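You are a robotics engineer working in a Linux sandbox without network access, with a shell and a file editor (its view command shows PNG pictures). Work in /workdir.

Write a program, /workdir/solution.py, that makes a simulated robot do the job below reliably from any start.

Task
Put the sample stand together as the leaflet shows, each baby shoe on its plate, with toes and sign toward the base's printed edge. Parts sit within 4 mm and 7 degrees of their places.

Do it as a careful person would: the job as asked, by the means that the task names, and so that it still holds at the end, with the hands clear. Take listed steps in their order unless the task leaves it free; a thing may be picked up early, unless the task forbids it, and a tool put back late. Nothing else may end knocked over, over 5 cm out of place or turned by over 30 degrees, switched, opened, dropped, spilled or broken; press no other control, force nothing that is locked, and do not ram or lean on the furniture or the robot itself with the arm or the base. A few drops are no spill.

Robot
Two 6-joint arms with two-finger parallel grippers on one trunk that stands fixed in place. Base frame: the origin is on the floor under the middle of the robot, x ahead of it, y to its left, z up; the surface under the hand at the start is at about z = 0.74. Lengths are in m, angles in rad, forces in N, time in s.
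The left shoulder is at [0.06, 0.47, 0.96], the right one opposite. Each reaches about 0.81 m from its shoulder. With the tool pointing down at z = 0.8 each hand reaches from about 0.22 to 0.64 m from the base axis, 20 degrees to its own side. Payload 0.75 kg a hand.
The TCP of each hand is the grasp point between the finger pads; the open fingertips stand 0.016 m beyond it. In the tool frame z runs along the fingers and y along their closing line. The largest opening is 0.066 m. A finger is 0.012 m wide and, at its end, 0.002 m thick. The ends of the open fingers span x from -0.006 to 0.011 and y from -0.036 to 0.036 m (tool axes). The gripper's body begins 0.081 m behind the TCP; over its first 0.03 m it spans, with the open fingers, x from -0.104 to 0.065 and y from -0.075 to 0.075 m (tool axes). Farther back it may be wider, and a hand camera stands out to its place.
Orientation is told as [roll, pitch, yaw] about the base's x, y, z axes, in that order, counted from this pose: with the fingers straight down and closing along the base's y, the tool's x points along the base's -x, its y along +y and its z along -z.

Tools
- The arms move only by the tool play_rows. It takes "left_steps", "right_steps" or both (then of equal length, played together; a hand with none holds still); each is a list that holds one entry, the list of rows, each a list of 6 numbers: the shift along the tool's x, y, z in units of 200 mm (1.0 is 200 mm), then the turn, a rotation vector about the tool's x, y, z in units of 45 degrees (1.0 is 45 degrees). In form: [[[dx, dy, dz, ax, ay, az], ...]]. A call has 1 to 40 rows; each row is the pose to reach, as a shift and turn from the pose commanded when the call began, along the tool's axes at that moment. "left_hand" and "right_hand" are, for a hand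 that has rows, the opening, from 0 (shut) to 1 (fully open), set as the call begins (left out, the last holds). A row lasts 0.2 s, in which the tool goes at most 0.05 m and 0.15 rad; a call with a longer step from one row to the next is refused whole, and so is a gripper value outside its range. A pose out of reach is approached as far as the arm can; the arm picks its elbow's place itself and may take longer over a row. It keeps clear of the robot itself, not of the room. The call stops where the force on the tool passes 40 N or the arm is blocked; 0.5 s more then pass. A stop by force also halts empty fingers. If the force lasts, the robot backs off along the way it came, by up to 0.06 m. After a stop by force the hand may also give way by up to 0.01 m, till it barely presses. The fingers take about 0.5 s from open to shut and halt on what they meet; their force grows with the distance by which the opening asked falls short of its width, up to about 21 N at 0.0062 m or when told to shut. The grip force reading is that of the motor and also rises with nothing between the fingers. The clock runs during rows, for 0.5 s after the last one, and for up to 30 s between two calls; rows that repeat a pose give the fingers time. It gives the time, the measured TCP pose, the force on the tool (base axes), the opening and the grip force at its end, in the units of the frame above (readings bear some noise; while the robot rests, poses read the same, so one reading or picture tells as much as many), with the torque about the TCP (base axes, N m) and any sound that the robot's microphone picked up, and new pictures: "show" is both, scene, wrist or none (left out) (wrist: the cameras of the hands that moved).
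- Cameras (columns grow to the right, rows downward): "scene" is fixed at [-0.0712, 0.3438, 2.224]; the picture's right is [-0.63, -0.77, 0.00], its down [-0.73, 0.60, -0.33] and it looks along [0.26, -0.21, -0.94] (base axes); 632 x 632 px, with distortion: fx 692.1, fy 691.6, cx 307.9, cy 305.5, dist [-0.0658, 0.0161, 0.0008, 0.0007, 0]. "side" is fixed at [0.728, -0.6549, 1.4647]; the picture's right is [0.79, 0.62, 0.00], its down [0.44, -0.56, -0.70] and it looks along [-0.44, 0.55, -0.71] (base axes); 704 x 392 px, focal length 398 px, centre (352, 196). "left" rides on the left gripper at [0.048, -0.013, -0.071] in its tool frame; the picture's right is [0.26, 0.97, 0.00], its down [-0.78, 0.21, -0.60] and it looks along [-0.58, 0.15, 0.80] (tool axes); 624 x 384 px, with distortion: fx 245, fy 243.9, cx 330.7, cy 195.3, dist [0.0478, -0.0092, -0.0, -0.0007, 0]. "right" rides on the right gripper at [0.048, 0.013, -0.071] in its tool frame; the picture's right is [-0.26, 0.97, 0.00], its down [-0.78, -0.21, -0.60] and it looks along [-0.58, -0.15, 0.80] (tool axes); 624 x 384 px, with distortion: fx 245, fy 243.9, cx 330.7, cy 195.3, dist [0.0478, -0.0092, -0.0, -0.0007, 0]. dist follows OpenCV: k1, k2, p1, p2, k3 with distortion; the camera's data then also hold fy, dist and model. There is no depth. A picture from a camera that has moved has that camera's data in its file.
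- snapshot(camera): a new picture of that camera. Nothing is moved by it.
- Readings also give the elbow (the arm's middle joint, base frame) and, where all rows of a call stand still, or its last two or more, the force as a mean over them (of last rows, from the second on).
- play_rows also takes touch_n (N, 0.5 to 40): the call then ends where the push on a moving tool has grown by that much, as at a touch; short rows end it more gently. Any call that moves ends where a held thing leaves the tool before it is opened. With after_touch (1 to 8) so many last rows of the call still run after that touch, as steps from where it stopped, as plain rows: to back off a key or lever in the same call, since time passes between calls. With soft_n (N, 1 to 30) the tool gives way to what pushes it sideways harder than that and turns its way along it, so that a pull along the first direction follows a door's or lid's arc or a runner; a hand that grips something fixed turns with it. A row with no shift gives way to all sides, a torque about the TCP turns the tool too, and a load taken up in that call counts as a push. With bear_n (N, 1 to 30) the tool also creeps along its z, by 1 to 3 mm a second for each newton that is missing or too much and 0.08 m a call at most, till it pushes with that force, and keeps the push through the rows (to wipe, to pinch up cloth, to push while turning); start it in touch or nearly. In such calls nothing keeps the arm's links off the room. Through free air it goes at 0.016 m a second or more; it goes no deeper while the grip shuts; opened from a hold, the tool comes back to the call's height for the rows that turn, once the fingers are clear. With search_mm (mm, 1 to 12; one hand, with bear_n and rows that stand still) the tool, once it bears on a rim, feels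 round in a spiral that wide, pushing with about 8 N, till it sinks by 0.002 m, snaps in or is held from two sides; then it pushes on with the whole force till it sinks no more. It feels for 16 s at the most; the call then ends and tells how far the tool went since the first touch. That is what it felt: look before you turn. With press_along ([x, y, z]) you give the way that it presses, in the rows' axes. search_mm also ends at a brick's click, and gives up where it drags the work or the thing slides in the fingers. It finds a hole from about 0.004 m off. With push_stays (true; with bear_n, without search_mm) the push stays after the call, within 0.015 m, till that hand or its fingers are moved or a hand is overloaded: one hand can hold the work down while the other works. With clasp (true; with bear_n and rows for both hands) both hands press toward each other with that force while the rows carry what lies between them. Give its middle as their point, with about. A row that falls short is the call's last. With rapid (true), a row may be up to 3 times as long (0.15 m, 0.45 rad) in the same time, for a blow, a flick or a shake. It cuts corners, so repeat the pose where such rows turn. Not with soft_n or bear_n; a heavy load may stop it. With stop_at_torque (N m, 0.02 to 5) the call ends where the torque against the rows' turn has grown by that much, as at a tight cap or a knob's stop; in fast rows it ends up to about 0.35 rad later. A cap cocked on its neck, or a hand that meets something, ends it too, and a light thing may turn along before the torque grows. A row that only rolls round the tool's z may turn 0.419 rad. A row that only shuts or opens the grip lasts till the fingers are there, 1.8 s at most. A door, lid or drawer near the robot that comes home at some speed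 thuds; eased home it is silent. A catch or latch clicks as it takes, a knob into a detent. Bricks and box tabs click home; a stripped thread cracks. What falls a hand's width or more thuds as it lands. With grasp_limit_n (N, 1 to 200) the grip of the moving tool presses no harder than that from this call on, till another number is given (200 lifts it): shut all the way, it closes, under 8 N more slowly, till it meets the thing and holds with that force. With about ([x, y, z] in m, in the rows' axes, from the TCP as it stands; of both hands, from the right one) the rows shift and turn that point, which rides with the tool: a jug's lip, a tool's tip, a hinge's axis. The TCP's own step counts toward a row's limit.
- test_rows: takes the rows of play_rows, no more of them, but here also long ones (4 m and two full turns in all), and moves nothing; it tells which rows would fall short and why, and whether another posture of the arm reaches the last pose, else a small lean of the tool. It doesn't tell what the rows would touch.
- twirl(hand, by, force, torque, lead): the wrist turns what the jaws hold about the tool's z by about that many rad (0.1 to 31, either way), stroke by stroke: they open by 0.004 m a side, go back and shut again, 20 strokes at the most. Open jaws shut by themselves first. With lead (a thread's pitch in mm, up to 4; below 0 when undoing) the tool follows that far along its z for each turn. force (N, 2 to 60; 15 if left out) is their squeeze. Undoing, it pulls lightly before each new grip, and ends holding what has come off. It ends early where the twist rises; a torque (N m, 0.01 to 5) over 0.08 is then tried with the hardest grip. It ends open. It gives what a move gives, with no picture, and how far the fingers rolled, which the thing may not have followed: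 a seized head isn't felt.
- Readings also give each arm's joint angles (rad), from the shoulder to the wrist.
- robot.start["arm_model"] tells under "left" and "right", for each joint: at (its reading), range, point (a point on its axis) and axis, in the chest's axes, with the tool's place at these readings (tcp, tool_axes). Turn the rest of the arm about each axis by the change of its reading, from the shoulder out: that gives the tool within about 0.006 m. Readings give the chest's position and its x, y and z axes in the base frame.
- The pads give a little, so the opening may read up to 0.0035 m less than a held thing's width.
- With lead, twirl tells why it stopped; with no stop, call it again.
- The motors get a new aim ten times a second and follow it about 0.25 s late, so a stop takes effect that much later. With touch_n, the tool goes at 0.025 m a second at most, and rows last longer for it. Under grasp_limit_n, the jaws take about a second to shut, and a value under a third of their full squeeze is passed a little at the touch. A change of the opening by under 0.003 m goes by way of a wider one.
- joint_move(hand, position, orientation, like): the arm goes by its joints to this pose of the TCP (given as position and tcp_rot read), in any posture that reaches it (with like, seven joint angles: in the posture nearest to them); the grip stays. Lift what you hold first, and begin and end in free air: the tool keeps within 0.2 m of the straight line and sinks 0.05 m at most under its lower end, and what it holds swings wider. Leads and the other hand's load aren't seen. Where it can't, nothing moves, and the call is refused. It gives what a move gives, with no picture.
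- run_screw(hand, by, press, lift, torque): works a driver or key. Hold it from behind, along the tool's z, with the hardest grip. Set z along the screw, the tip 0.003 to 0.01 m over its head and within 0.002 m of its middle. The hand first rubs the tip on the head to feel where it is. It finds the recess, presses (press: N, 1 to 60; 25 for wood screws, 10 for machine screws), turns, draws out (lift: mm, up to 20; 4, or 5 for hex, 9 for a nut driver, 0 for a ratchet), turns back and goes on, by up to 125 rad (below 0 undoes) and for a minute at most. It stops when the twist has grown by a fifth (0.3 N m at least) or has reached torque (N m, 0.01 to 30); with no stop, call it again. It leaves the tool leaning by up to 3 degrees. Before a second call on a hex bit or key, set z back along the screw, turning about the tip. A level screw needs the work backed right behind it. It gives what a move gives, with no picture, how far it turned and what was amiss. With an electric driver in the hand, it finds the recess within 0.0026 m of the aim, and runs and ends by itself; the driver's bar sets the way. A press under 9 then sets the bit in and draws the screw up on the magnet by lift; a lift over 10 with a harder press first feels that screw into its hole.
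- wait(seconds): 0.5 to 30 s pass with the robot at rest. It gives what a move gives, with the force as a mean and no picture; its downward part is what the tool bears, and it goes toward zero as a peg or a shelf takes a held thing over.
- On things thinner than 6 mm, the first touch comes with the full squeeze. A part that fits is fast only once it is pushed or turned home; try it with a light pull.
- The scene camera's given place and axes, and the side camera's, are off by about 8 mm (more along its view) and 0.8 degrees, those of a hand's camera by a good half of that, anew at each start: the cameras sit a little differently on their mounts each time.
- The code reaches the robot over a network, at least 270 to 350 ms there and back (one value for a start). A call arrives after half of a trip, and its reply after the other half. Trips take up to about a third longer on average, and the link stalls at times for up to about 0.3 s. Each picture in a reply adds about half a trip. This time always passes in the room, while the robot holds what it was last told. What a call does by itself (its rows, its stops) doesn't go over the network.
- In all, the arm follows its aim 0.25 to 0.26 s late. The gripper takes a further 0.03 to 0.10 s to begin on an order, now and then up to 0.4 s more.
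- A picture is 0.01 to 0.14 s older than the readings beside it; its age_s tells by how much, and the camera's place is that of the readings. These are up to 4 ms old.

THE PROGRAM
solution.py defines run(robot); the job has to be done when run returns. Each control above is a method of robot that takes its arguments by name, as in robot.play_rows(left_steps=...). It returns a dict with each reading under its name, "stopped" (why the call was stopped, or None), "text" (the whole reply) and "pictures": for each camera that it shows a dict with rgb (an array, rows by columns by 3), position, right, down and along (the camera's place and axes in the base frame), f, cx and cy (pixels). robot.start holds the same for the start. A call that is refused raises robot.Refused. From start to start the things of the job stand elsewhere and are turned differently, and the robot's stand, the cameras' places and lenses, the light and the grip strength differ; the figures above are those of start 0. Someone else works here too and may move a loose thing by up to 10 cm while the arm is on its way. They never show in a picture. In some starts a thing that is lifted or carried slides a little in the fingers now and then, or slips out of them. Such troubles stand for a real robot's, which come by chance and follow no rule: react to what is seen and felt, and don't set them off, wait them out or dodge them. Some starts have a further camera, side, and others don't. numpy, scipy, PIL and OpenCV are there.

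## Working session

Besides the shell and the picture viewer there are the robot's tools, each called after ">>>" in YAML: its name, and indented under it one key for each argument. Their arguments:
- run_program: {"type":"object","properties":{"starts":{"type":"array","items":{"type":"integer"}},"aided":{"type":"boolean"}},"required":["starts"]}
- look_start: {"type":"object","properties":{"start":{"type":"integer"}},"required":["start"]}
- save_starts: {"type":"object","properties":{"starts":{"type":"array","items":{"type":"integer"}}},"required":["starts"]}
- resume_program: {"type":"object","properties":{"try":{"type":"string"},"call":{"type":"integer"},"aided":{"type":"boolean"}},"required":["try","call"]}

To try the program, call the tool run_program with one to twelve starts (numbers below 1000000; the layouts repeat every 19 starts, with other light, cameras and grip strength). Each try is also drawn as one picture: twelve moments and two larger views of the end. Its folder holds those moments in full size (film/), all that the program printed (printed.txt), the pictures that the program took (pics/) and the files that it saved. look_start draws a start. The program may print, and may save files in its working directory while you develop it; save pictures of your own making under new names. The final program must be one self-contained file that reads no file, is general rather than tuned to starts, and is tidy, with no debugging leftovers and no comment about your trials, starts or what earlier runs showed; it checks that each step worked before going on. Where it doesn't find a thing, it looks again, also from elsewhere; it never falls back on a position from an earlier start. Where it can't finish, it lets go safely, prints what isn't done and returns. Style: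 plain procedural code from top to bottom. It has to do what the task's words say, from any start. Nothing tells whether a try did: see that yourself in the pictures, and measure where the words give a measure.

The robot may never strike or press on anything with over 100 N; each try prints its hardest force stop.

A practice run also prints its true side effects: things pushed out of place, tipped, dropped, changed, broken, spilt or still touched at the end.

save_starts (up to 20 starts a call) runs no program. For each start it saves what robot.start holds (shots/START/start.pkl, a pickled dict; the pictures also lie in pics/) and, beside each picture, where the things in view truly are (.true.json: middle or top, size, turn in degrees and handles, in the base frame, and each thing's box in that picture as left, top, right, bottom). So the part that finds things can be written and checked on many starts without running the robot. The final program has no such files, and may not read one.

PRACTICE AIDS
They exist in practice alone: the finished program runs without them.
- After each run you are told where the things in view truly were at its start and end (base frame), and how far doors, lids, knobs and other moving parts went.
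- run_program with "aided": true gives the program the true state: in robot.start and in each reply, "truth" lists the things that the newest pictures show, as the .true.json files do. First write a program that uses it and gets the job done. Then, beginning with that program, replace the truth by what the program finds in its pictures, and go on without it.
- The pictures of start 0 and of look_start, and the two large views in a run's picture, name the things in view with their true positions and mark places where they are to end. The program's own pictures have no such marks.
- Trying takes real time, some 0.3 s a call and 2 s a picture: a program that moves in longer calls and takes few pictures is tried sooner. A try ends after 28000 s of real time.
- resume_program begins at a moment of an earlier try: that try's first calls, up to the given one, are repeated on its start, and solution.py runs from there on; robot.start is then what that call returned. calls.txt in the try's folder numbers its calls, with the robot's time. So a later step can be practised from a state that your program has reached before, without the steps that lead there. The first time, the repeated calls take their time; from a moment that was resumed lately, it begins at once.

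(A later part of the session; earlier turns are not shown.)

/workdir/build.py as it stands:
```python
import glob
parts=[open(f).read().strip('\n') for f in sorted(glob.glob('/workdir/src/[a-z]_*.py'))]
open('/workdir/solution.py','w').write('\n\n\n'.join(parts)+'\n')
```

>>> run_program:
  starts: [404,405,406,407,408,409,410,411,412,413,414,415]
  aided: true

```text
start 404: the program ran to its end; ended at 1268 s after 439 calls; force stops 0; side effects: none; picture: runs/031_start404/film.png
truly, at the start (base frame, m): stand base middle [0.337, 0.136, 0.752], turned -93.0 degrees; short post middle [0.506, 0.298, 0.767], turned -82.0 degrees; shoe plate middle [0.377, 0.597, 0.752], turned 2.0 degrees; yellow baby shoe middle [0.263, -0.165, 0.773], turned -86.0 degrees; medium post middle [0.504, 0.395, 0.787], turned -90.0 degrees; shoe plate middle [0.595, 0.264, 0.752], turned -173.0 degrees; pink baby shoe middle [0.384, -0.337, 0.773], turned -169.0 degrees; long post middle [0.503, 0.495, 0.802], turned -90.0 degrees; shoe plate middle [0.275, 0.397, 0.752], turned -103.0 degrees; light blue baby shoe middle [0.305, -0.069, 0.773], turned -89.0 degrees; sign post middle [0.428, 0.485, 0.831], turned -93.0 degrees; purple sign middle [0.493, -0.123, 0.781], turned -103.0 degrees; shoe strap middle [0.271, -0.164, 0.79], turned to -0.0 degrees (shut 0.0, open 110.0); shoe strap middle [0.312, -0.069, 0.79], turned to -0.0 degrees (shut 0.0, open 110.0); shoe strap middle [0.386, -0.344, 0.79], turned to -0.0 degrees (shut 0.0, open 110.0); sign block middle [0.493, -0.123, 0.749], turned -103.0 degrees
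truly, at the end (base frame, m): stand base middle [0.337, 0.136, 0.752], turned -93.0 degrees; short post middle [0.317, 0.237, 0.773], turned 177.0 degrees; shoe plate middle [0.314, 0.137, 0.829], turned 87.0 degrees; yellow baby shoe middle [0.322, 0.237, 0.839], turned 87.0 degrees; medium post middle [0.313, 0.137, 0.788], turned -3.0 degrees; shoe plate middle [0.318, 0.237, 0.799], turned 88.0 degrees; pink baby shoe middle [0.317, 0.137, 0.869], turned 87.0 degrees; long post middle [0.308, 0.037, 0.803], turned 177.0 degrees; shoe plate middle [0.309, 0.037, 0.859], turned 86.0 degrees; light blue baby shoe middle [0.313, 0.036, 0.899], turned 87.0 degrees; sign post middle [0.419, 0.132, 0.837], turned -92.0 degrees; purple sign middle [0.42, 0.132, 0.951], turned -92.0 degrees; shoe strap middle [0.315, 0.238, 0.856], turned to -0.0 degrees (shut 0.0, open 110.0); post rack middle [0.503, 0.47, 0.75], turned -90.0 degrees
truly, parts that move: shoe strap turns from 0 (shut) to 110 (open) degrees: -0 at the start, -0 to -0 on the way, -0 at the end; shoe strap turns from 0 (shut) to 110 (open) degrees: -0 at the start, -0 to -0 on the way, -0 at the end; shoe strap turns from 0 (shut) to 110 (open) degrees: -0 at the start, -0 to -0 on the way, -0 at the end; shoe strap turns from 0 (shut) to 110 (open) degrees: -0 at the start, -0 to -0 on the way, -0 at the end; shoe strap turns from 0 (shut) to 110 (open) degrees: -0 at the start, -0 to -0 on the way, -0 at the end; shoe strap turns from 0 (shut) to 110 (open) degrees: -0 at the start, -0 to -0 on the way, -0 at the end; shoe strap turns from 0 (shut) to 110 (open) degrees: -0 at the start, -0 to -0 on the way, -0 at the end; shoe strap turns from 0 (shut) to 110 (open) degrees: -0 at the start, -0 to -0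 on the way, -0 at the end
the right hand was stopped: stopped in row 14 (right hand): the held thing left the tool; the commanded pose is now the measured one
the stand is put together

start 405: the program ran to its end; ended at 1589 s after 501 calls; force stops 1, the hardest at 40 N; side effects: none; picture: runs/031_start405/film.png
truly, at the start (base frame, m): stand base middle [0.439, 0.109, 0.752], turned -2.0 degrees; short post middle [0.42, 0.512, 0.767], turned 58.0 degrees; shoe plate middle [0.272, 0.633, 0.752], turned -10.0 degrees; yellow baby shoe middle [0.301, -0.178, 0.773], turned -83.0 degrees; medium post middle [0.649, 0.341, 0.787], turned -59.0 degrees; shoe plate middle [0.269, 0.452, 0.752], turned -98.0 degrees; pink baby shoe middle [0.344, -0.307, 0.773], turned -72.0 degrees; long post middle [0.597, 0.426, 0.802], turned -59.0 degrees; shoe plate middle [0.27, 0.278, 0.752], turned 85.0 degrees; light blue baby shoe middle [0.294, -0.07, 0.773], turned -81.0 degrees; sign post middle [0.505, 0.606, 0.831], turned 101.0 degrees; purple sign middle [0.511, -0.161, 0.781], turned -109.0 degrees; shoe strap middle [0.309, -0.177, 0.79], turned to -0.0 degrees (shut 0.0, open 110.0); shoe strap middle [0.302, -0.069, 0.79], turned to -0.0 degrees (shut 0.0, open 110.0); shoe strap middle [0.351, -0.305, 0.79], turned to -0.0 degrees (shut 0.0, open 110.0); sign block middle [0.511, -0.161, 0.749], turned -109.0 degrees
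truly, at the end (base frame, m): stand base middle [0.455, 0.12, 0.752], turned -5.0 degrees; short post middle [0.42, 0.512, 0.767], turned 58.0 degrees; shoe plate middle [0.429, 0.101, 0.784], turned 175.0 degrees; yellow baby shoe middle [0.301, -0.178, 0.773], turned -83.0 degrees; medium post middle [0.384, 0.102, 0.772], turned -93.0 degrees; shoe plate middle [0.269, 0.452, 0.752], turned -98.0 degrees; pink baby shoe middle [0.344, -0.307, 0.773], turned -72.0 degrees; long post middle [0.552, 0.086, 0.803], turned -5.0 degrees; shoe plate middle [0.449, 0.374, 0.752], turned -150.0 degrees; light blue baby shoe middle [0.294, -0.07, 0.773], turned -81.0 degrees; sign post middle [0.463, 0.202, 0.837], turned -5.0 degrees; purple sign middle [0.511, -0.161, 0.781], turned -109.0 degrees; shoe strap middle [0.351, -0.305, 0.79], turned to -0.0 degrees (shut 0.0, open 110.0)
truly, parts that move: shoe strap turns from 0 (shut) to 110 (open) degrees: -0 at the start, -0 to -0 on the way, -0 at the end; shoe strap turns from 0 (shut) to 110 (open) degrees: -0 at the start, -0 to -0 on the way, -0 at the end; shoe strap turns from 0 (shut) to 110 (open) degrees: -0 at the start, -0 to -0 on the way, -0 at the end; shoe strap turns from 0 (shut) to 110 (open) degrees: -0 at the start, -0 to -0 on the way, -0 at the end
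the short post isn't in its place
the medium post isn't in its place
the medium post isn't in its place
the medium post isn't in its place
the long post isn't seen where it was
the low plate isn't in its place
the low plate isn't seen where it was
the right hand was stopped: stopped in row 14 (right hand): the force on the tool passed its limit at 40 N (the readings are from after the stop); the commanded pose is now the measured one
the right hand was stopped: stopped in row 9 (right hand): the arm was blocked (hand on something outside); the commanded pose is now the measured one
the low plate isn't seen where it was
no clear way for the left hand
no way is seen to go on with the low plate
no way is seen to go on with the low plate
no way is seen to go on with the low plate
no way is seen to go on with the low plate
no way is seen to go on with the low plate
no way is seen to go on with the low plate
no way is seen to go on with the low plate
no way is seen to go on with the low plate
no way is seen to go on with the low plate
no way is seen to go on with the low plate
no way is seen to go on with the low plate
no way is seen to go on with the low plate
stopped: the low plate won't come to its place
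not in place: low plate, middle plate, high plate, yellow shoe, pink shoe, blue shoe, sign

start 406: the program ran to its end; ended at 1334 s after 446 calls; force stops 0; side effects: none; picture: runs/031_start406/film.png
truly, at the start (base frame, m): stand base middle [0.53, 0.14, 0.752], turned 97.0 degrees; short post middle [0.451, 0.388, 0.767], turned 42.0 degrees; shoe plate middle [0.359, 0.494, 0.752], turned -57.0 degrees; yellow baby shoe middle [0.345, -0.163, 0.773], turned 85.0 degrees; medium post middle [0.532, 0.352, 0.787], turned -89.0 degrees; shoe plate middle [0.372, 0.671, 0.752], turned -90.0 degrees; pink baby shoe middle [0.416, -0.333, 0.773], turned -94.0 degrees; long post middle [0.529, 0.452, 0.802], turned -89.0 degrees; shoe plate middle [0.329, 0.138, 0.752], turned -180.0 degrees; light blue baby shoe middle [0.311, -0.06, 0.773], turned -92.0 degrees; sign post middle [0.733, 0.409, 0.831], turned -29.0 degrees; purple sign middle [0.572, -0.145, 0.781], turned -74.0 degrees; shoe strap middle [0.338, -0.162, 0.79], turned to -0.0 degrees (shut 0.0, open 110.0); shoe strap middle [0.424, -0.333, 0.79], turned to -0.0 degrees (shut 0.0, open 110.0); shoe strap middle [0.318, -0.06, 0.79], turned to -0.0 degrees (shut 0.0, open 110.0); sign block middle [0.572, -0.145, 0.749], turned -74.0 degrees
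truly, at the end (base frame, m): stand base middle [0.53, 0.14, 0.752], turned 97.0 degrees; short post middle [0.568, 0.044, 0.773], turned -83.0 degrees; shoe plate middle [0.541, 0.242, 0.859], turned -83.0 degrees; yellow baby shoe middle [0.563, 0.043, 0.839], turned -83.0 degrees; medium post middle [0.555, 0.144, 0.788], turned -172.0 degrees; shoe plate middle [0.554, 0.143, 0.829], turned -82.0 degrees; pink baby shoe middle [0.551, 0.143, 0.869], turned -82.0 degrees; long post middle [0.542, 0.242, 0.803], turned 97.0 degrees; shoe plate middle [0.567, 0.043, 0.799], turned -83.0 degrees; light blue baby shoe middle [0.538, 0.242, 0.899], turned -83.0 degrees; sign post middle [0.449, 0.13, 0.837], turned -83.0 degrees; purple sign middle [0.449, 0.13, 0.951], turned 97.0 degrees; shoe strap middle [0.546, 0.242, 0.916], turned to -0.0 degrees (shut 0.0, open 110.0); post rack middle [0.53, 0.427, 0.75], turned -89.0 degrees
truly, parts that move: shoe strap turns from 0 (shut) to 110 (open) degrees: -0 at the start, -0 to -0 on the way, -0 at the end; shoe strap turns from 0 (shut) to 110 (open) degrees: -0 at the start, -0 to -0 on the way, -0 at the end; shoe strap turns from 0 (shut) to 110 (open) degrees: -0 at the start, -0 to -0 on the way, -0 at the end; shoe strap turns from 0 (shut) to 110 (open) degrees: -0 at the start, -0 to -0 on the way, -0 at the end; shoe strap turns from 0 (shut) to 110 (open) degrees: -0 at the start, -0 to -0 on the way, -0 at the end; shoe strap turns from 0 (shut) to 110 (open) degrees: -0 at the start, -0 to -0 on the way, -0 at the end; shoe strap turns from 0 (shut) to 110 (open) degrees: -0 at the start, -0 to -0 on the way, -0 at the end; shoe strap turns from 0 (shut) to 110 (open) degrees: -0 at the start, -0 to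 -0 on the way, -0 at the end
the stand is put together

start 407: the program ran to its end; ended at 1392 s after 459 calls; force stops 0; side effects: none; picture: runs/031_start407/film.png
truly, at the start (base frame, m): stand base middle [0.49, 0.189, 0.752], turned -13.0 degrees; short post middle [0.788, 0.308, 0.767], turned -57.0 degrees; shoe plate middle [0.463, 0.686, 0.752], turned 121.0 degrees; yellow baby shoe middle [0.402, -0.125, 0.773], turned -90.0 degrees; medium post middle [0.595, 0.445, 0.787], turned -90.0 degrees; shoe plate middle [0.459, 0.549, 0.752], turned -112.0 degrees; pink baby shoe middle [0.467, -0.244, 0.773], turned -79.0 degrees; long post middle [0.595, 0.545, 0.802], turned -90.0 degrees; shoe plate middle [0.435, 0.4, 0.752], turned -77.0 degrees; light blue baby shoe middle [0.441, 0.0, 0.773], turned -85.0 degrees; sign post middle [0.763, 0.42, 0.831], turned -6.0 degrees; purple sign middle [0.631, -0.092, 0.781], turned -76.0 degrees; shoe strap middle [0.41, -0.125, 0.79], turned to -0.0 degrees (shut 0.0, open 110.0); shoe strap middle [0.475, -0.242, 0.79], turned to -0.0 degrees (shut 0.0, open 110.0); shoe strap middle [0.449, 0.001, 0.79], turned to -0.0 degrees (shut 0.0, open 110.0); sign block middle [0.631, -0.092, 0.749], turned -76.0 degrees
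truly, at the end (base frame, m): stand base middle [0.49, 0.189, 0.752], turned -13.0 degrees; short post middle [0.387, 0.188, 0.773], turned -14.0 degrees; shoe plate middle [0.582, 0.143, 0.859], turned 167.0 degrees; yellow baby shoe middle [0.389, 0.191, 0.839], turned 167.0 degrees; medium post middle [0.485, 0.165, 0.788], turned 167.0 degrees; shoe plate middle [0.484, 0.166, 0.829], turned 168.0 degrees; pink baby shoe middle [0.485, 0.169, 0.869], turned 168.0 degrees; long post middle [0.582, 0.142, 0.803], turned 167.0 degrees; shoe plate middle [0.387, 0.188, 0.799], turned 166.0 degrees; light blue baby shoe middle [0.583, 0.147, 0.899], turned 167.0 degrees; sign post middle [0.509, 0.269, 0.837], turned -13.0 degrees; purple sign middle [0.509, 0.269, 0.951], turned -13.0 degrees
truly, parts that move: shoe strap turns from 0 (shut) to 110 (open) degrees: -0 at the start, -0 to -0 on the way, -0 at the end; shoe strap turns from 0 (shut) to 110 (open) degrees: -0 at the start, -0 to -0 on the way, -0 at the end; shoe strap turns from 0 (shut) to 110 (open) degrees: -0 at the start, -0 to -0 on the way, -0 at the end; shoe strap turns from 0 (shut) to 110 (open) degrees: -0 at the start, -0 to -0 on the way, -0 at the end; shoe strap turns from 0 (shut) to 110 (open) degrees: -0 at the start, -0 to -0 on the way, -0 at the end; shoe strap turns from 0 (shut) to 110 (open) degrees: -0 at the start, -0 to -0 on the way, -0 at the end; shoe strap turns from 0 (shut) to 110 (open) degrees: -0 at the start, -0 to -0 on the way, -0 at the end; shoe strap turns from 0 (shut) to 110 (open) degrees: -0 at the start, -0 to -0 on the way, -0 at the end
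the stand is put together

start 408: the program ran to its end; ended at 1311 s after 464 calls; force stops 0; side effects: none; picture: runs/031_start408/film.png
truly, at the start (base frame, m): stand base middle [0.462, 0.238, 0.752], turned -94.0 degrees; short post middle [0.464, 0.625, 0.767], turned -83.0 degrees; shoe plate middle [0.382, 0.772, 0.752], turned 121.0 degrees; yellow baby shoe middle [0.389, -0.09, 0.773], turned -102.0 degrees; medium post middle [0.61, 0.504, 0.787], turned -91.0 degrees; shoe plate middle [0.739, 0.57, 0.752], turned -16.0 degrees; pink baby shoe middle [0.478, -0.257, 0.773], turned 136.0 degrees; long post middle [0.611, 0.604, 0.802], turned -91.0 degrees; shoe plate middle [0.424, 0.475, 0.752], turned -82.0 degrees; light blue baby shoe middle [0.383, 0.022, 0.773], turned -84.0 degrees; sign post middle [0.41, 0.558, 0.831], turned -143.0 degrees; purple sign middle [0.55, -0.047, 0.781], turned -116.0 degrees; shoe strap middle [0.397, -0.092, 0.79], turned to -0.0 degrees (shut 0.0, open 110.0); shoe strap middle [0.391, 0.023, 0.79], turned to -0.0 degrees (shut 0.0, open 110.0); shoe strap middle [0.472, -0.262, 0.79], turned to -0.0 degrees (shut 0.0, open 110.0); sign block middle [0.55, -0.047, 0.749], turned -116.0 degrees
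truly, at the end (base frame, m): stand base middle [0.462, 0.238, 0.752], turned -94.0 degrees; short post middle [0.445, 0.339, 0.773], turned -94.0 degrees; shoe plate middle [0.439, 0.24, 0.829], turned 87.0 degrees; yellow baby shoe middle [0.45, 0.34, 0.839], turned 85.0 degrees; medium post middle [0.438, 0.24, 0.788], turned 176.0 degrees; shoe plate middle [0.431, 0.14, 0.859], turned 86.0 degrees; pink baby shoe middle [0.442, 0.241, 0.869], turned 86.0 degrees; long post middle [0.43, 0.14, 0.803], turned 86.0 degrees; shoe plate middle [0.446, 0.34, 0.799], turned 86.0 degrees; light blue baby shoe middle [0.435, 0.141, 0.899], turned 85.0 degrees; sign post middle [0.544, 0.232, 0.837], turned -94.0 degrees; purple sign middle [0.544, 0.232, 0.951], turned -94.0 degrees; shoe strap middle [0.442, 0.341, 0.856], turned to -0.0 degrees (shut 0.0, open 110.0); shoe strap middle [0.435, 0.241, 0.886], turned to -0.0 degrees (shut 0.0, open 110.0)
truly, parts that move: shoe strap turns from 0 (shut) to 110 (open) degrees: -0 at the start, -0 to -0 on the way, -0 at the end; shoe strap turns from 0 (shut) to 110 (open) degrees: -0 at the start, -0 to -0 on the way, -0 at the end; shoe strap turns from 0 (shut) to 110 (open) degrees: -0 at the start, -0 to -0 on the way, -0 at the end; shoe strap turns from 0 (shut) to 110 (open) degrees: -0 at the start, -0 to -0 on the way, -0 at the end; shoe strap turns from 0 (shut) to 110 (open) degrees: -0 at the start, -0 to -0 on the way, -0 at the end; shoe strap turns from 0 (shut) to 110 (open) degrees: -0 at the start, -0 to -0 on the way, -0 at the end; shoe strap turns from 0 (shut) to 110 (open) degrees: -0 at the start, -0 to -0 on the way, -0 at the end; shoe strap turns from 0 (shut) to 110 (open) degrees: -0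 at the start, -0 to -0 on the way, -0 at the end
the stand is put together

start 409: the program ran to its end; ended at 1238 s after 418 calls; force stops 0; side effects: none; picture: runs/031_start409/film.png
truly, at the start (base frame, m): stand base middle [0.35, 0.14, 0.752], turned -108.0 degrees; short post middle [0.53, 0.512, 0.767], turned 157.0 degrees; shoe plate middle [0.386, 0.672, 0.752], turned -127.0 degrees; yellow baby shoe middle [0.316, -0.161, 0.773], turned -72.0 degrees; medium post middle [0.585, 0.28, 0.787], turned -101.0 degrees; shoe plate middle [0.303, 0.512, 0.752], turned 23.0 degrees; pink baby shoe middle [0.374, -0.346, 0.773], turned -177.0 degrees; long post middle [0.603, 0.378, 0.802], turned -101.0 degrees; shoe plate middle [0.309, 0.376, 0.752], turned -100.0 degrees; light blue baby shoe middle [0.554, 0.03, 0.773], turned 9.0 degrees; sign post middle [0.472, 0.351, 0.831], turned 98.0 degrees; purple sign middle [0.52, -0.18, 0.781], turned -84.0 degrees; shoe strap middle [0.323, -0.159, 0.79], turned to -0.0 degrees (shut 0.0, open 110.0); shoe strap middle [0.553, 0.037, 0.79], turned to -0.0 degrees (shut 0.0, open 110.0); shoe strap middle [0.374, -0.353, 0.79], turned to -0.0 degrees (shut 0.0, open 110.0); sign block middle [0.52, -0.18, 0.749], turned -84.0 degrees
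truly, at the end (base frame, m): stand base middle [0.35, 0.14, 0.752], turned -109.0 degrees; short post middle [0.358, 0.242, 0.773], turned 71.0 degrees; shoe plate middle [0.327, 0.148, 0.829], turned 73.0 degrees; yellow baby shoe middle [0.363, 0.241, 0.839], turned 71.0 degrees; medium post middle [0.326, 0.148, 0.788], turned 162.0 degrees; shoe plate middle [0.359, 0.242, 0.799], turned 72.0 degrees; pink baby shoe middle [0.33, 0.148, 0.869], turned 72.0 degrees; long post middle [0.294, 0.053, 0.803], turned 73.0 degrees; shoe plate middle [0.295, 0.053, 0.859], turned 74.0 degrees; light blue baby shoe middle [0.299, 0.053, 0.899], turned 73.0 degrees; sign post middle [0.428, 0.114, 0.837], turned -108.0 degrees; purple sign middle [0.428, 0.114, 0.951], turned -108.0 degrees; shoe strap middle [0.356, 0.244, 0.856], turned to -0.0 degrees (shut 0.0, open 110.0)
truly, parts that move: shoe strap turns from 0 (shut) to 110 (open) degrees: -0 at the start, -0 to -0 on the way, -0 at the end; shoe strap turns from 0 (shut) to 110 (open) degrees: -0 at the start, -0 to -0 on the way, -0 at the end; shoe strap turns from 0 (shut) to 110 (open) degrees: -0 at the start, -0 to -0 on the way, -0 at the end; shoe strap turns from 0 (shut) to 110 (open) degrees: -0 at the start, -0 to -0 on the way, -0 at the end; shoe strap turns from 0 (shut) to 110 (open) degrees: -0 at the start, -0 to -0 on the way, -0 at the end; shoe strap turns from 0 (shut) to 110 (open) degrees: -0 at the start, -0 to -0 on the way, -0 at the end; shoe strap turns from 0 (shut) to 110 (open) degrees: -0 at the start, -0 to -0 on the way, -0 at the end; shoe strap turns from 0 (shut) to 110 (open) degrees: -0 at the start, -0 to -0 on the way, -0 at the end
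the stand is put together

start 410: the program ran to its end; ended at 1327 s after 448 calls; force stops 0; side effects: none; picture: runs/031_start410/film.png
truly, at the start (base frame, m): stand base middle [0.491, 0.26, 0.752], turned -96.0 degrees; short post middle [0.51, 0.49, 0.767], turned -30.0 degrees; shoe plate middle [0.386, 0.7, 0.752], turned -163.0 degrees; yellow baby shoe middle [0.365, -0.098, 0.773], turned -78.0 degrees; medium post middle [0.572, 0.536, 0.787], turned -96.0 degrees; shoe plate middle [0.386, 0.5, 0.752], turned -115.0 degrees; pink baby shoe middle [0.455, -0.264, 0.773], turned -121.0 degrees; long post middle [0.584, 0.635, 0.802], turned -96.0 degrees; shoe plate middle [0.699, 0.339, 0.752], turned 4.0 degrees; light blue baby shoe middle [0.394, 0.02, 0.773], turned -91.0 degrees; sign post middle [0.565, 0.466, 0.831], turned -122.0 degrees; purple sign middle [0.546, -0.085, 0.781], turned -67.0 degrees; shoe strap middle [0.373, -0.097, 0.79], turned to -0.0 degrees (shut 0.0, open 110.0); shoe strap middle [0.402, 0.019, 0.79], turned to -0.0 degrees (shut 0.0, open 110.0); shoe strap middle [0.461, -0.268, 0.79], turned to -0.0 degrees (shut 0.0, open 110.0); sign block middle [0.546, -0.085, 0.749], turned -67.0 degrees
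truly, at the end (base frame, m): stand base middle [0.491, 0.26, 0.752], turned -96.0 degrees; short post middle [0.477, 0.361, 0.773], turned 84.0 degrees; shoe plate middle [0.478, 0.361, 0.799], turned 84.0 degrees; yellow baby shoe middle [0.482, 0.361, 0.839], turned 83.0 degrees; medium post middle [0.467, 0.262, 0.788], turned 174.0 degrees; shoe plate middle [0.468, 0.262, 0.829], turned 84.0 degrees; pink baby shoe middle [0.471, 0.262, 0.869], turned 84.0 degrees; long post middle [0.456, 0.162, 0.803], turned 84.0 degrees; shoe plate middle [0.457, 0.162, 0.859], turned 84.0 degrees; light blue baby shoe middle [0.46, 0.163, 0.899], turned 84.0 degrees; sign post middle [0.573, 0.251, 0.837], turned 85.0 degrees; purple sign middle [0.573, 0.251, 0.951], turned -95.0 degrees; shoe strap middle [0.475, 0.362, 0.856], turned to -0.0 degrees (shut 0.0, open 110.0); shoe strap middle [0.464, 0.263, 0.886], turned to -0.0 degrees (shut 0.0, open 110.0); shoe strap middle [0.453, 0.164, 0.916], turned to -0.0 degrees (shut 0.0, open 110.0); post rack middle [0.581, 0.611, 0.75], turned -96.0 degrees
truly, parts that move: shoe strap turns from 0 (shut) to 110 (open) degrees: -0 at the start, -0 to -0 on the way, -0 at the end; shoe strap turns from 0 (shut) to 110 (open) degrees: -0 at the start, -0 to -0 on the way, -0 at the end; shoe strap turns from 0 (shut) to 110 (open) degrees: -0 at the start, -0 to -0 on the way, -0 at the end; shoe strap turns from 0 (shut) to 110 (open) degrees: -0 at the start, -0 to -0 on the way, -0 at the end; shoe strap turns from 0 (shut) to 110 (open) degrees: -0 at the start, -0 to -0 on the way, -0 at the end; shoe strap turns from 0 (shut) to 110 (open) degrees: -0 at the start, -0 to -0 on the way, -0 at the end; shoe strap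 turns from 0 (shut) to 110 (open) degrees: -0 at the start, -0 to -0 on the way, -0 at the end; shoe strap turns from 0 (shut) to 110 (open) degrees: -0 at the start, -0 to -0 on the way, -0 at the end
the stand is put together

start 411: the program ran to its end; ended at 1454 s after 500 calls; force stops 0; side effects: none; picture: runs/031_start411/film.png
truly, at the start (base frame, m): stand base middle [0.485, 0.173, 0.752], turned -6.0 degrees; short post middle [0.514, 0.373, 0.767], turned 85.0 degrees; shoe plate middle [0.447, 0.696, 0.752], turned -6.0 degrees; yellow baby shoe middle [0.372, -0.123, 0.773], turned -90.0 degrees; medium post middle [0.612, 0.345, 0.787], turned -93.0 degrees; shoe plate middle [0.422, 0.5, 0.752], turned -87.0 degrees; pink baby shoe middle [0.482, -0.271, 0.773], turned 39.0 degrees; long post middle [0.616, 0.445, 0.802], turned -93.0 degrees; shoe plate middle [0.348, 0.354, 0.752], turned -86.0 degrees; light blue baby shoe middle [0.374, -0.016, 0.773], turned -104.0 degrees; sign post middle [0.716, 0.532, 0.831], turned -78.0 degrees; purple sign middle [0.567, -0.07, 0.781], turned -85.0 degrees; shoe strap middle [0.381, -0.018, 0.79], turned to -0.0 degrees (shut 0.0, open 110.0); shoe strap middle [0.379, -0.123, 0.79], turned to -0.0 degrees (shut 0.0, open 110.0); shoe strap middle [0.477, -0.265, 0.79], turned to -0.0 degrees (shut 0.0, open 110.0); sign block middle [0.567, -0.07, 0.749], turned -85.0 degrees
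truly, at the end (base frame, m): stand base middle [0.485, 0.173, 0.752], turned -6.0 degrees; short post middle [0.383, 0.159, 0.773], turned 84.0 degrees; shoe plate middle [0.383, 0.16, 0.799], turned 174.0 degrees; yellow baby shoe middle [0.384, 0.162, 0.839], turned 174.0 degrees; medium post middle [0.482, 0.148, 0.788], turned -96.0 degrees; shoe plate middle [0.581, 0.139, 0.859], turned 175.0 degrees; pink baby shoe middle [0.482, 0.152, 0.869], turned 175.0 degrees; long post middle [0.582, 0.138, 0.803], turned 174.0 degrees; shoe plate middle [0.482, 0.149, 0.829], turned 174.0 degrees; light blue baby shoe middle [0.581, 0.142, 0.899], turned 174.0 degrees; sign post middle [0.494, 0.255, 0.837], turned 174.0 degrees; purple sign middle [0.495, 0.254, 0.951], turned -6.0 degrees
truly, parts that move: shoe strap turns from 0 (shut) to 110 (open) degrees: -0 at the start, -0 to -0 on the way, -0 at the end; shoe strap turns from 0 (shut) to 110 (open) degrees: -0 at the start, -0 to -0 on the way, -0 at the end; shoe strap turns from 0 (shut) to 110 (open) degrees: -0 at the start, -0 to -0 on the way, -0 at the end; shoe strap turns from 0 (shut) to 110 (open) degrees: -0 at the start, -0 to -0 on the way, -0 at the end; shoe strap turns from 0 (shut) to 110 (open) degrees: -0 at the start, -0 to -0 on the way, -0 at the end; shoe strap turns from 0 (shut) to 110 (open) degrees: -0 at the start, -0 to -0 on the way, -0 at the end; shoe strap turns from 0 (shut) to 110 (open) degrees: -0 at the start, -0 to -0 on the way, -0 at the end; shoe strap turns from 0 (shut) to 110 (open) degrees: -0 at the start, -0 to -0 on the way, -0 at the end
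the left hand was stopped: stopped in row 11 (left hand): the held thing left the tool; the commanded pose is now the measured one
the stand is put together

start 412: the program ran to its end; ended at 1237 s after 433 calls; force stops 0; side effects: none; picture: runs/031_start412/film.png
truly, at the start (base frame, m): stand base middle [0.499, 0.201, 0.752], turned 10.0 degrees; short post middle [0.279, 0.275, 0.767], turned 82.0 degrees; shoe plate middle [0.373, 0.678, 0.752], turned 127.0 degrees; yellow baby shoe middle [0.41, -0.058, 0.773], turned -83.0 degrees; medium post middle [0.624, 0.402, 0.787], turned -55.0 degrees; shoe plate middle [0.313, 0.518, 0.752], turned -95.0 degrees; pink baby shoe middle [0.486, -0.253, 0.773], turned 177.0 degrees; long post middle [0.567, 0.484, 0.802], turned -55.0 degrees; shoe plate middle [0.401, 0.423, 0.752], turned -97.0 degrees; light blue baby shoe middle [0.409, 0.029, 0.773], turned -89.0 degrees; sign post middle [0.526, 0.643, 0.831], turned -24.0 degrees; purple sign middle [0.541, -0.02, 0.781], turned -116.0 degrees; shoe strap middle [0.417, -0.057, 0.79], turned to -0.0 degrees (shut 0.0, open 110.0); shoe strap middle [0.416, 0.029, 0.79], turned to -0.0 degrees (shut 0.0, open 110.0); shoe strap middle [0.485, -0.261, 0.79], turned to -0.0 degrees (shut 0.0, open 110.0); post rack middle [0.581, 0.464, 0.75], turned -55.0 degrees
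truly, at the end (base frame, m): stand base middle [0.499, 0.201, 0.752], turned 10.0 degrees; short post middle [0.405, 0.159, 0.773], turned -80.0 degrees; shoe plate middle [0.502, 0.177, 0.829], turned -170.0 degrees; yellow baby shoe middle [0.404, 0.163, 0.839], turned -170.0 degrees; medium post middle [0.503, 0.176, 0.788], turned -80.0 degrees; shoe plate middle [0.404, 0.16, 0.799], turned -170.0 degrees; pink baby shoe middle [0.502, 0.179, 0.869], turned -170.0 degrees; long post middle [0.602, 0.193, 0.803], turned -80.0 degrees; shoe plate middle [0.602, 0.194, 0.859], turned -170.0 degrees; light blue baby shoe middle [0.601, 0.197, 0.899], turned -170.0 degrees; sign post middle [0.486, 0.282, 0.837], turned 10.0 degrees; purple sign middle [0.484, 0.282, 0.951], turned 10.0 degrees
truly, parts that move: shoe strap turns from 0 (shut) to 110 (open) degrees: -0 at the start, -0 to -0 on the way, -0 at the end; shoe strap turns from 0 (shut) to 110 (open) degrees: -0 at the start, -0 to -0 on the way, -0 at the end; shoe strap turns from 0 (shut) to 110 (open) degrees: -0 at the start, -0 to -0 on the way, -0 at the end; shoe strap turns from 0 (shut) to 110 (open) degrees: -0 at the start, -0 to -0 on the way, -0 at the end; shoe strap turns from 0 (shut) to 110 (open) degrees: -0 at the start, -0 to -0 on the way, -0 at the end; shoe strap turns from 0 (shut) to 110 (open) degrees: -0 at the start, -0 to -0 on the way, -0 at the end; shoe strap turns from 0 (shut) to 110 (open) degrees: -0 at the start, -0 to -0 on the way, -0 at the end; shoe strap turns from 0 (shut) to 110 (open) degrees: -0 at the start, -0 to -0 on the way, -0 at the end
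the stand is put together

start 413: the program ran to its end; ended at 1252 s after 431 calls; force stops 0; side effects: none; picture: runs/031_start413/film.png
truly, at the start (base frame, m): stand base middle [0.459, 0.088, 0.752], turned -6.0 degrees; short post middle [0.645, 0.454, 0.767], turned -57.0 degrees; shoe plate middle [0.367, 0.568, 0.752], turned 30.0 degrees; yellow baby shoe middle [0.413, -0.227, 0.773], turned -92.0 degrees; medium post middle [0.533, 0.355, 0.787], turned -90.0 degrees; shoe plate middle [0.392, 0.416, 0.752], turned -85.0 degrees; pink baby shoe middle [0.469, -0.368, 0.773], turned -50.0 degrees; long post middle [0.533, 0.455, 0.802], turned -90.0 degrees; shoe plate middle [0.364, 0.277, 0.752], turned -74.0 degrees; light blue baby shoe middle [0.362, -0.111, 0.773], turned 84.0 degrees; sign post middle [0.596, 0.255, 0.831], turned -70.0 degrees; purple sign middle [0.582, -0.192, 0.781], turned -76.0 degrees; shoe strap middle [0.42, -0.228, 0.79], turned to -0.0 degrees (shut 0.0, open 110.0); shoe strap middle [0.355, -0.11, 0.79], turned to -0.0 degrees (shut 0.0, open 110.0); shoe strap middle [0.475, -0.363, 0.79], turned to -0.0 degrees (shut 0.0, open 110.0); sign block middle [0.582, -0.192, 0.749], turned -76.0 degrees
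truly, at the end (base frame, m): stand base middle [0.459, 0.088, 0.752], turned -6.0 degrees; short post middle [0.357, 0.074, 0.773], turned -97.0 degrees; shoe plate middle [0.357, 0.075, 0.799], turned 173.0 degrees; yellow baby shoe middle [0.358, 0.079, 0.839], turned 173.0 degrees; medium post middle [0.456, 0.063, 0.788], turned 174.0 degrees; shoe plate middle [0.456, 0.064, 0.829], turned 175.0 degrees; pink baby shoe middle [0.456, 0.066, 0.869], turned 175.0 degrees; long post middle [0.555, 0.052, 0.803], turned 174.0 degrees; shoe plate middle [0.555, 0.053, 0.859], turned 174.0 degrees; light blue baby shoe middle [0.555, 0.055, 0.899], turned 174.0 degrees; sign post middle [0.468, 0.169, 0.837], turned -6.0 degrees; purple sign middle [0.467, 0.169, 0.951], turned -7.0 degrees; post rack middle [0.533, 0.43, 0.75], turned -90.0 degrees
truly, parts that move: shoe strap turns from 0 (shut) to 110 (open) degrees: -0 at the start, -0 to -0 on the way, -0 at the end; shoe strap turns from 0 (shut) to 110 (open) degrees: -0 at the start, -0 to -0 on the way, -0 at the end; shoe strap turns from 0 (shut) to 110 (open) degrees: -0 at the start, -0 to -0 on the way, -0 at the end; shoe strap turns from 0 (shut) to 110 (open) degrees: -0 at the start, -0 to -0 on the way, -0 at the end; shoe strap turns from 0 (shut) to 110 (open) degrees: 0.1 at the start, 0.1 to 0.1 on the way, 0.1 at the end; shoe strap turns from 0 (shut) to 110 (open) degrees: 0.1 at the start, 0.1 to 0.1 on the way, 0.1 at the end; shoe strap turns from 0 (shut) to 110 (open) degrees: 0.1 at the start, 0.1 to 0.1 on the way, 0.1 at the end; shoe strap turns from 0 (shut) to 110 (open) degrees: 0.1 at the start, 0.1 to 0.1 on the way, 0.1 at the end
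the stand is put together

start 414: the program ran to its end; ended at 1193 s after 412 calls; force stops 0; side effects: none; picture: runs/031_start414/film.png
truly, at the start (base frame, m): stand base middle [0.341, 0.257, 0.752], turned -83.0 degrees; short post middle [0.304, 0.577, 0.767], turned 140.0 degrees; shoe plate middle [0.364, 0.73, 0.752], turned 111.0 degrees; yellow baby shoe middle [0.271, -0.04, 0.773], turned -96.0 degrees; medium post middle [0.539, 0.485, 0.787], turned -111.0 degrees; shoe plate middle [0.63, 0.296, 0.752], turned -72.0 degrees; pink baby shoe middle [0.346, -0.217, 0.773], turned -6.0 degrees; long post middle [0.574, 0.579, 0.802], turned -111.0 degrees; shoe plate middle [0.281, 0.514, 0.752], turned -87.0 degrees; light blue baby shoe middle [0.353, 0.044, 0.773], turned 92.0 degrees; sign post middle [0.493, 0.739, 0.831], turned 5.0 degrees; purple sign middle [0.481, -0.001, 0.781], turned -70.0 degrees; shoe strap middle [0.278, -0.041, 0.79], turned to -0.0 degrees (shut 0.0, open 110.0); shoe strap middle [0.347, -0.21, 0.79], turned to -0.0 degrees (shut 0.0, open 110.0); shoe strap middle [0.346, 0.044, 0.79], turned to -0.0 degrees (shut 0.0, open 110.0); sign block middle [0.481, -0.001, 0.749], turned -70.0 degrees
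truly, at the end (base frame, m): stand base middle [0.341, 0.257, 0.752], turned -83.0 degrees; short post middle [0.305, 0.353, 0.773], turned 97.0 degrees; shoe plate middle [0.318, 0.254, 0.829], turned 98.0 degrees; yellow baby shoe middle [0.31, 0.354, 0.839], turned 97.0 degrees; medium post middle [0.317, 0.254, 0.788], turned -173.0 degrees; shoe plate middle [0.306, 0.353, 0.799], turned 97.0 degrees; pink baby shoe middle [0.321, 0.255, 0.87], turned 97.0 degrees; long post middle [0.329, 0.154, 0.803], turned 97.0 degrees; shoe plate middle [0.33, 0.155, 0.859], turned 97.0 degrees; light blue baby shoe middle [0.334, 0.154, 0.899], turned 98.0 degrees; sign post middle [0.423, 0.266, 0.837], turned 97.0 degrees; purple sign middle [0.423, 0.266, 0.951], turned -83.0 degrees; shoe strap middle [0.302, 0.353, 0.856], turned to -0.0 degrees (shut 0.0, open 110.0); shoe strap middle [0.313, 0.254, 0.887], turned to -0.0 degrees (shut 0.0, open 110.0); post rack middle [0.565, 0.555, 0.75], turned -111.0 degrees; shoe strap middle [0.326, 0.154, 0.916], turned to -0.0 degrees (shut 0.0, open 110.0)
truly, parts that move: shoe strap turns from 0 (shut) to 110 (open) degrees: -0 at the start, -0 to -0 on the way, -0 at the end; shoe strap turns from 0 (shut) to 110 (open) degrees: -0 at the start, -0 to -0 on the way, -0 at the end; shoe strap turns from 0 (shut) to 110 (open) degrees: -0 at the start, -0 to -0 on the way, -0 at the end; shoe strap turns from 0 (shut) to 110 (open) degrees: -0 at the start, -0 to -0 on the way, -0 at the end; shoe strap turns from 0 (shut) to 110 (open) degrees: -0 at the start, -0 to -0 on the way, -0 at the end; shoe strap turns from 0 (shut) to 110 (open) degrees: -0 at the start, -0 to -0 on the way, -0 at the end; shoe strap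 turns from 0 (shut) to 110 (open) degrees: -0 at the start, -0 to -0 on the way, -0 at the end; shoe strap turns from 0 (shut) to 110 (open) degrees: -0 at the start, -0 to -0 on the way, -0 at the end
the low plate isn't seen where it was
the stand is put together

start 415: the program ran to its end; ended at 1207 s after 407 calls; force stops 0; side effects: none; picture: runs/031_start415/film.png
truly, at the start (base frame, m): stand base middle [0.328, 0.088, 0.752], turned -93.0 degrees; short post middle [0.458, 0.526, 0.767], turned -167.0 degrees; shoe plate middle [0.372, 0.546, 0.752], turned -170.0 degrees; yellow baby shoe middle [0.299, -0.23, 0.773], turned -100.0 degrees; medium post middle [0.564, 0.252, 0.787], turned -103.0 degrees; shoe plate middle [0.351, 0.406, 0.752], turned -97.0 degrees; pink baby shoe middle [0.384, -0.362, 0.773], turned -82.0 degrees; long post middle [0.587, 0.349, 0.802], turned -103.0 degrees; shoe plate middle [0.302, 0.306, 0.752], turned -101.0 degrees; light blue baby shoe middle [0.3, -0.138, 0.773], turned -88.0 degrees; sign post middle [0.443, 0.3, 0.831], turned -167.0 degrees; purple sign middle [0.454, -0.166, 0.781], turned -110.0 degrees; shoe strap middle [0.306, -0.232, 0.79], turned to -0.0 degrees (shut 0.0, open 110.0); shoe strap middle [0.391, -0.361, 0.79], turned to -0.0 degrees (shut 0.0, open 110.0); shoe strap middle [0.308, -0.137, 0.79], turned to -0.0 degrees (shut 0.0, open 110.0); sign block middle [0.454, -0.166, 0.749], turned -110.0 degrees
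truly, at the end (base frame, m): stand base middle [0.328, 0.088, 0.752], turned -93.0 degrees; short post middle [0.309, 0.189, 0.773], turned -3.0 degrees; shoe plate middle [0.299, -0.011, 0.859], turned 87.0 degrees; yellow baby shoe middle [0.314, 0.19, 0.839], turned 87.0 degrees; medium post middle [0.303, 0.089, 0.788], turned -3.0 degrees; shoe plate middle [0.304, 0.09, 0.829], turned 86.0 degrees; pink baby shoe middle [0.308, 0.089, 0.869], turned 87.0 degrees; long post middle [0.298, -0.011, 0.803], turned 87.0 degrees; shoe plate middle [0.31, 0.19, 0.799], turned 87.0 degrees; light blue baby shoe middle [0.302, -0.011, 0.899], turned 87.0 degrees; sign post middle [0.41, 0.084, 0.837], turned 87.0 degrees; purple sign middle [0.41, 0.083, 0.951], turned -93.0 degrees; shoe strap middle [0.306, 0.19, 0.856], turned to -0.0 degrees (shut 0.0, open 110.0)
truly, parts that move: shoe strap turns from 0 (shut) to 110 (open) degrees: -0 at the start, -0 to -0 on the way, -0 at the end; shoe strap turns from 0 (shut) to 110 (open) degrees: -0 at the start, -0 to -0 on the way, -0 at the end; shoe strap turns from 0 (shut) to 110 (open) degrees: -0 at the start, -0 to -0 on the way, -0 at the end; shoe strap turns from 0 (shut) to 110 (open) degrees: -0 at the start, -0 to -0 on the way, -0 at the end; shoe strap turns from 0 (shut) to 110 (open) degrees: 0 at the start, 0 to 0 on the way, 0 at the end; shoe strap turns from 0 (shut) to 110 (open) degrees: 0 at the start, 0 to 0 on the way, 0 at the end; shoe strap turns from 0 (shut) to 110 (open) degrees: 0 at the start, 0 to 0 on the way, 0 at the end; shoe strap turns from 0 (shut) to 110 (open) degrees: 0 at the start, 0 to 0 on the way, 0 at the end
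the stand is put together
```

```bash
cd /workdir; python3 build.py; R=$(ls runs | tail -1 | cut -c1-3); python3 sm.py $R | grep -v "put right\|put left\|pass_over\|rounds {}\|found $\|put together" | cut -c1-170
```

```text
===== 404 real 1528 cpu 170 MB 345
293 !! the right hand was stopped: stopped in row 14 (right hand): the held thing left the tool; the commanded pose is now the measured one
300    found True (2,1,1)y1t0
 #340 hold MOVED[-4.8 0.1 -0.2 -0.1 7.3 -9.1] w42.4 | pink s T65/7 (1,-1,3)y0t4 | middle - (-1,0,1)y0t0
  rounds {'medium post': 7, 'sign': 5}
  end:  shoe p (0,2,0)y-1t0; yellow (-0,0,0)y0t0; pink b (0,0,0)y0t0; light  (1,2,1)y0t0; purple (-0,1,1)y1t0;
===== 405 real 1821 cpu 236 MB 479
#35  found  medium post 0.00 90/-20; short post 0.00 299/-19
 #36 conf MOVED[ 0.1 0.1 -22. 8.3 6. 1.4] w35.6 | short T49/4 (239,-166,9)y-41t0
 #37 conf MOVED[-0.2 0.1 7.4 -7.6 -5.2 7.1] w35.6 | short T46/34 (234,-173,16)y-33t0
 #39 conf MOVED[-0.1 2.9 3.3 -3.4 -0.3 16.9] w35.6 | short T79/11 (232,-174,33)y-28t0
 #50 hold MOVED[ -0.4 -0.8 0.3 5. 0.1 -29.2] w15.0 | short T79/23,T53/5 (-80,-428,26)y30t0 | base T72/2,T77/0 (1,-5,0)y-1t0
80 !! the short post isn't in its place
 #90 hold MOVED[ 3.9 0.8 -0. -0.8 2.1 -7.3] w14.7 | short T65/2 (-81,-424,44)y31t0 | base T67/0 (1,-5,-0)y-1t0
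 #122 hold MOVED[ 1.7 -0.2 0.1 0.3 0.6 -20.1] w15.1 | medium T44/1 (259,340,19)y18t0 | base T65/0 (1,-5,-0)y-1t0
 #123 hold MOVED[-3.9 -0.9 0.3 1.5 -8.7 12.5] w15.1 | medium T66/2 (100,-7,60)y-0t0 | base T77/1 (1,-5,-0)y-1t0 [short post F18/0]
 #128 hold MOVED[ 2.9 0.2 0. -0.1 4.1 7.7] w15.1 | medium T85/9,T58/14 (104,3,37)y-1t0 | base T57/1,T77/1 (1,-5,-0)y-1t0 [short po
145 !! the medium post isn't in its place
 #155 hold MOVED[ -0.2 -4.1 0.1 4.1 -0.4 -12.3] w14.8 | medium T63/2 (100,-3,35)y3t0 | base T86/1 (1,-5,-0)y-1t0
 #159 hold MOVED[ 0. 0.9 -0.1 -2.1 -0.1 4.8] w14.8 | medium T71/5,T66/1 (96,-5,53)y-1t0 | base T80/1,T88/0 (1,-5,-0)y-1t0
174 !! the medium post isn't in its place
 #184 hold MOVED[ 0.6 -0.4 -0. -0.5 0.8 -22. ] w15.1 | medium T74/2 (100,-3,24)y1t0 | base T76/1 (1,-5,-0)y-1t0
 #188 hold MOVED[-0.2 0.9 0.1 0. -0.1 17.5] w15.0 | medium T81/11,T69/3 (101,-2,70)y-0t0 | base T74/1,T87/0 (1,-5,-0)y-1t0
207 !! the medium post isn't in its place
 #215 hold MOVED[ -2.1 -0.8 -0.1 1.4 -1.6 -10.9] w14.9 | medium T68/4 (101,-6,40)y4t0 | base T87/1 (1,-5,-0)y-1t0
240 !! the long post isn't seen where it was
260    found True (-1,0,0)y-1t0
 #306 hold MOVED[ 0. 0. 0.1 -0.5 0.1 -6.2] w14.9 | sign p T79/3,T83/0 (0,-0,-5)y-1t8 | base T84/0,T82/0 (1,-5,-0)y-1t0 [medium pos
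 #329 hold MOVED[-1.9 1.2 0.6 -0.4 6.1 -1.8] w50.9 | low pl T82/14 (-1,2,0)y-1t3 | base T85/1 (1,-5,-0)y-1t0 [medium post F0/0]
 #336 hold MOVED[ 6.5 0.3 0.4 -0.2 2.4 2.3] w51.1 | low pl F18/0,T83/4 (-8,-15,13)y-1t49 | base T77/3,T83/1 (1,-5,-0)y-1t0 [medium
 #357 conf MOVED[ 0.6 1.3 2.3 34. -10.8 -4.2] w65.7 | low pl T32/7,F28/16 (-40,-8,13)y-5t35 | base T63/1,T94/4 (2,-4,-0)y-1t0
357 !! the low plate isn't in its place
359 !! the low plate isn't seen where it was
363    found True (-0,0,0)y-1t35
 #390 hold MOVED[10.3 0.4 -0.2 -0.2 2.6 2.1] w51.8 | low pl T85/2,T75/6 (0,0,0)y-1t4 | base T83/0,T73/0 (1,-4,-0)y-0t0 [medium pos
 #392 hold MOVED[10.4 0.9 -0.1 -0.4 2.3 1.8] w51.8 | low pl T85/4,T60/8 (-0,0,0)y-1t3 | base T82/0,- (1,-4,-0)y-0t0 [medium post -
 #403 hold MOVED[11. 0.6 0.1 -0.1 2.5 1.5] w52.1 | low pl T88/1,T87/0 (-0,0,1)y-2t18 | base T81/1,- (1,-4,-0)y-0t0
 #437 hold MOVED[-7.4 -0.4 0.1 -0.6 -1.3 3.3] w52.4 | low pl T81/2,T55/10 (1,1,-1)y-2t7 | base T84/0,T51/0 (1,-5,-0)y-0t0 [medium 
439 !! the right hand was stopped: stopped in row 14 (right hand): the force on the tool passed its limit at 40 N (the readings are from after the stop); 
 #449 hold MOVED[-6.9 -0.1 -0.3 0.2 -2.3 3.8] w51.9 | low pl T49/5 (0,3,-2)y-2t8 | base T34/1 (1,-5,-0)y-0t0 [medium post F0/0]
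 #454 hold MOVED[-8.1 -0.8 0.3 0.2 -1.6 4. ] w51.9 | low pl T69/5,T33/2 (-0,2,-1)y-3t4 | base T70/0,- (1,-5,-0)y-0t0 [medium post 
474 !! the right hand was stopped: stopped in row 9 (right hand): the arm was blocked (hand on something outside); the commanded pose is now the measured 
478 !! the low plate isn't seen where it was
482    found True (17,10,-2)y-1t45
491 !! no clear way for the left hand
494    found True (120,-17,-0)y178t0
494 !! no way is seen to go on with the low plate
494 !! no way is seen to go on with the low plate
494 !! no way is seen to go on with the low plate
494 !! no way is seen to go on with the low plate
494 !! no way is seen to go on with the low plate
494 !! no way is seen to go on with the low plate
494 !! no way is seen to go on with the low plate
494 !! no way is seen to go on with the low plate
494 !! no way is seen to go on with the low plate
494 !! no way is seen to go on with the low plate
494 !! no way is seen to go on with the low plate
494 !! no way is seen to go on with the low plate
494 !! stopped: the low plate won't come to its place
500 !! not in place: low plate, middle plate, high plate, yellow shoe, pink shoe, blue shoe, sign
  rounds {'short post': 11, 'medium post': 12, 'low plate': 23}
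  end:  short  (31,412,-5)y-27t0; medium (-69,1,-15)y2t90; shoe p (-24,4,-44)y0t45; shoe p (-114,340,-46)y87t0; shoe p (-28,278,-76)y35t0; yellow (-27,-290,-65)y102t0; pi
===== 406 real 1517 cpu 156 MB 349
 #193 hold MOVED[-7.3 -0.7 -0. 0.2 4.8 -8. ] w51.3 | low pl T64/11 (0,-0,-8)y-1t1 | base - (-1,1,-1)y0t0
 #196 hold MOVED[ 6.8 0.2 1.3 -1. 1.5 7.5] w51.3 | low pl T73/24,T83/0 (1,1,0)y-0t1 | base T64/1,T75/1 (-1,1,-1)y0t0
 #227 hold MOVED[-4. 0.7 0.5 -0.2 9.3 -2.3] w50.8 | middle T84/13 (0,1,-1)y-1t4 | base T90/0 (-1,1,-1)y0t0
 #292 hold MOVED[ 0.1 -0.2 0. 0.2 0.9 4.8] w44.6 | blue s T80/1 (1,-1,1)y1t0 | high p - (1,0,-0)y0t0
 #370 hold MOVED[ 0.1 0.1 -0.1 -0.1 -2.9 -10.9] w43.8 | pink s T63/5 (1,-1,1)y-0t1 | middle - (1,-0,0)y1t0
 #376 hold MOVED[-1.4 0.1 0.2 -0.2 3.5 -6.3] w42.4 | pink s T63/2,T59/3 (0,-0,-0)y-0t2 | middle T59/1,- (1,-0,0)y1t0
 #400 hold MOVED[ 0.2 -4.4 0.2 1.2 0.3 -9.6] w3.9 | sign T36/3 (4,-2,-3)y1t6 | sign p T67/2 (-0,-0,0)y0t0
  end:  yellow (-0,-0,0)y0t0; pink b (0,-1,0)y1t0; light  (0,0,1)y0t0; purple (-0,-0,1)y0t0;
===== 407 real 1570 cpu 160 MB 509
 #107 conf MOVED[ 0.1 0.2 -31.1 -1.2 0.3 0. ] w36.0 | short T55/2 (1,-1,1)y-1t0
155    found True (1,-0,1)y-0t0
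  rounds {'short post': 10}
  end:  yellow (1,-0,0)y0t0; pink b (-0,-0,0)y1t0; light  (0,0,1)y0t0; purple (1,0,1)y0t0;
===== 408 real 1508 cpu 149 MB 490
  rounds {'long post': 8}
  end:  yellow (-1,1,0)y-1t0; pink b (-2,0,0)y0t0; light  (-1,0,1)y-1t0; purple (0,0,1)y0t0;
===== 409 real 1433 cpu 142 MB 320
 #230 hold MOVED[-2.1 0.7 0.8 -0.3 7.5 -1.5] w50.6 | high p T78/16 (-0,2,0)y-2t2 | base - (3,-3,-0)y-0t0
  end:  yellow (0,-0,0)y0t0; pink b (-1,-1,0)y1t0; light  (-1,1,1)y2t0; purple (-1,0,1)y1t0;
===== 410 real 1553 cpu 158 MB 354
  end:  yellow (0,1,0)y-1t0; pink b (0,0,0)y0t0; light  (-0,-0,1)y0t0; purple (0,0,1)y1t0;
===== 411 real 1676 cpu 170 MB 365
 #202 hold MOVED[-2.2 0.5 0.4 -0.2 5.9 -0.9] w51.0 | low pl T77/6 (0,-1,1)y-1t3 | base T84/0 (-5,3,-0)y-0t0
233 !! the left hand was stopped: stopped in row 11 (left hand): the held thing left the tool; the commanded pose is now the measured one
240    found True (0,-0,2)y0t177
 #282 hold MOVED[-0.1 5.8 -0.1 -0.1 -0. 5.1] w26.9 | high p T62/3 (2,-1,-2)y4t98 | base - (-5,3,-0)y0t0
  rounds {'short post': 19}
  end:  yellow (1,-1,0)y0t0; pink b (-1,-1,0)y1t0; light  (-1,-0,1)y0t0; purple (1,-0,1)y0t0;
===== 412 real 1437 cpu 141 MB 308
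  rounds {'medium post': 7, 'sign post': 6}
  end:  yellow (-0,-0,0)y0t0; pink b (-1,-2,0)y0t0; light  (-0,-1,1)y0t0; purple (-1,0,1)y0t0;
===== 413 real 1429 cpu 132 MB 299
  rounds {'middle plate': 6}
  end:  yellow (0,1,0)y-1t0; pink b (-1,-2,0)y1t0; light  (-1,-2,1)y0t0; purple (-1,-1,1)y-1t0;
===== 414 real 1431 cpu 133 MB 313
169 !! the low plate isn't seen where it was
171    found True (-1,4,1)y2t0
  end:  yellow (-0,2,0)y0t0; pink b (-0,0,2)y0t1; light  (1,1,1)y1t0; purple (1,0,1)y0t0;
===== 415 real 1456 cpu 137 MB 321
  end:  yellow (-1,1,0)y0t0; pink b (0,0,0)y0t0; light  (0,-0,1)y0t0; purple (1,0,1)y0t0;
```

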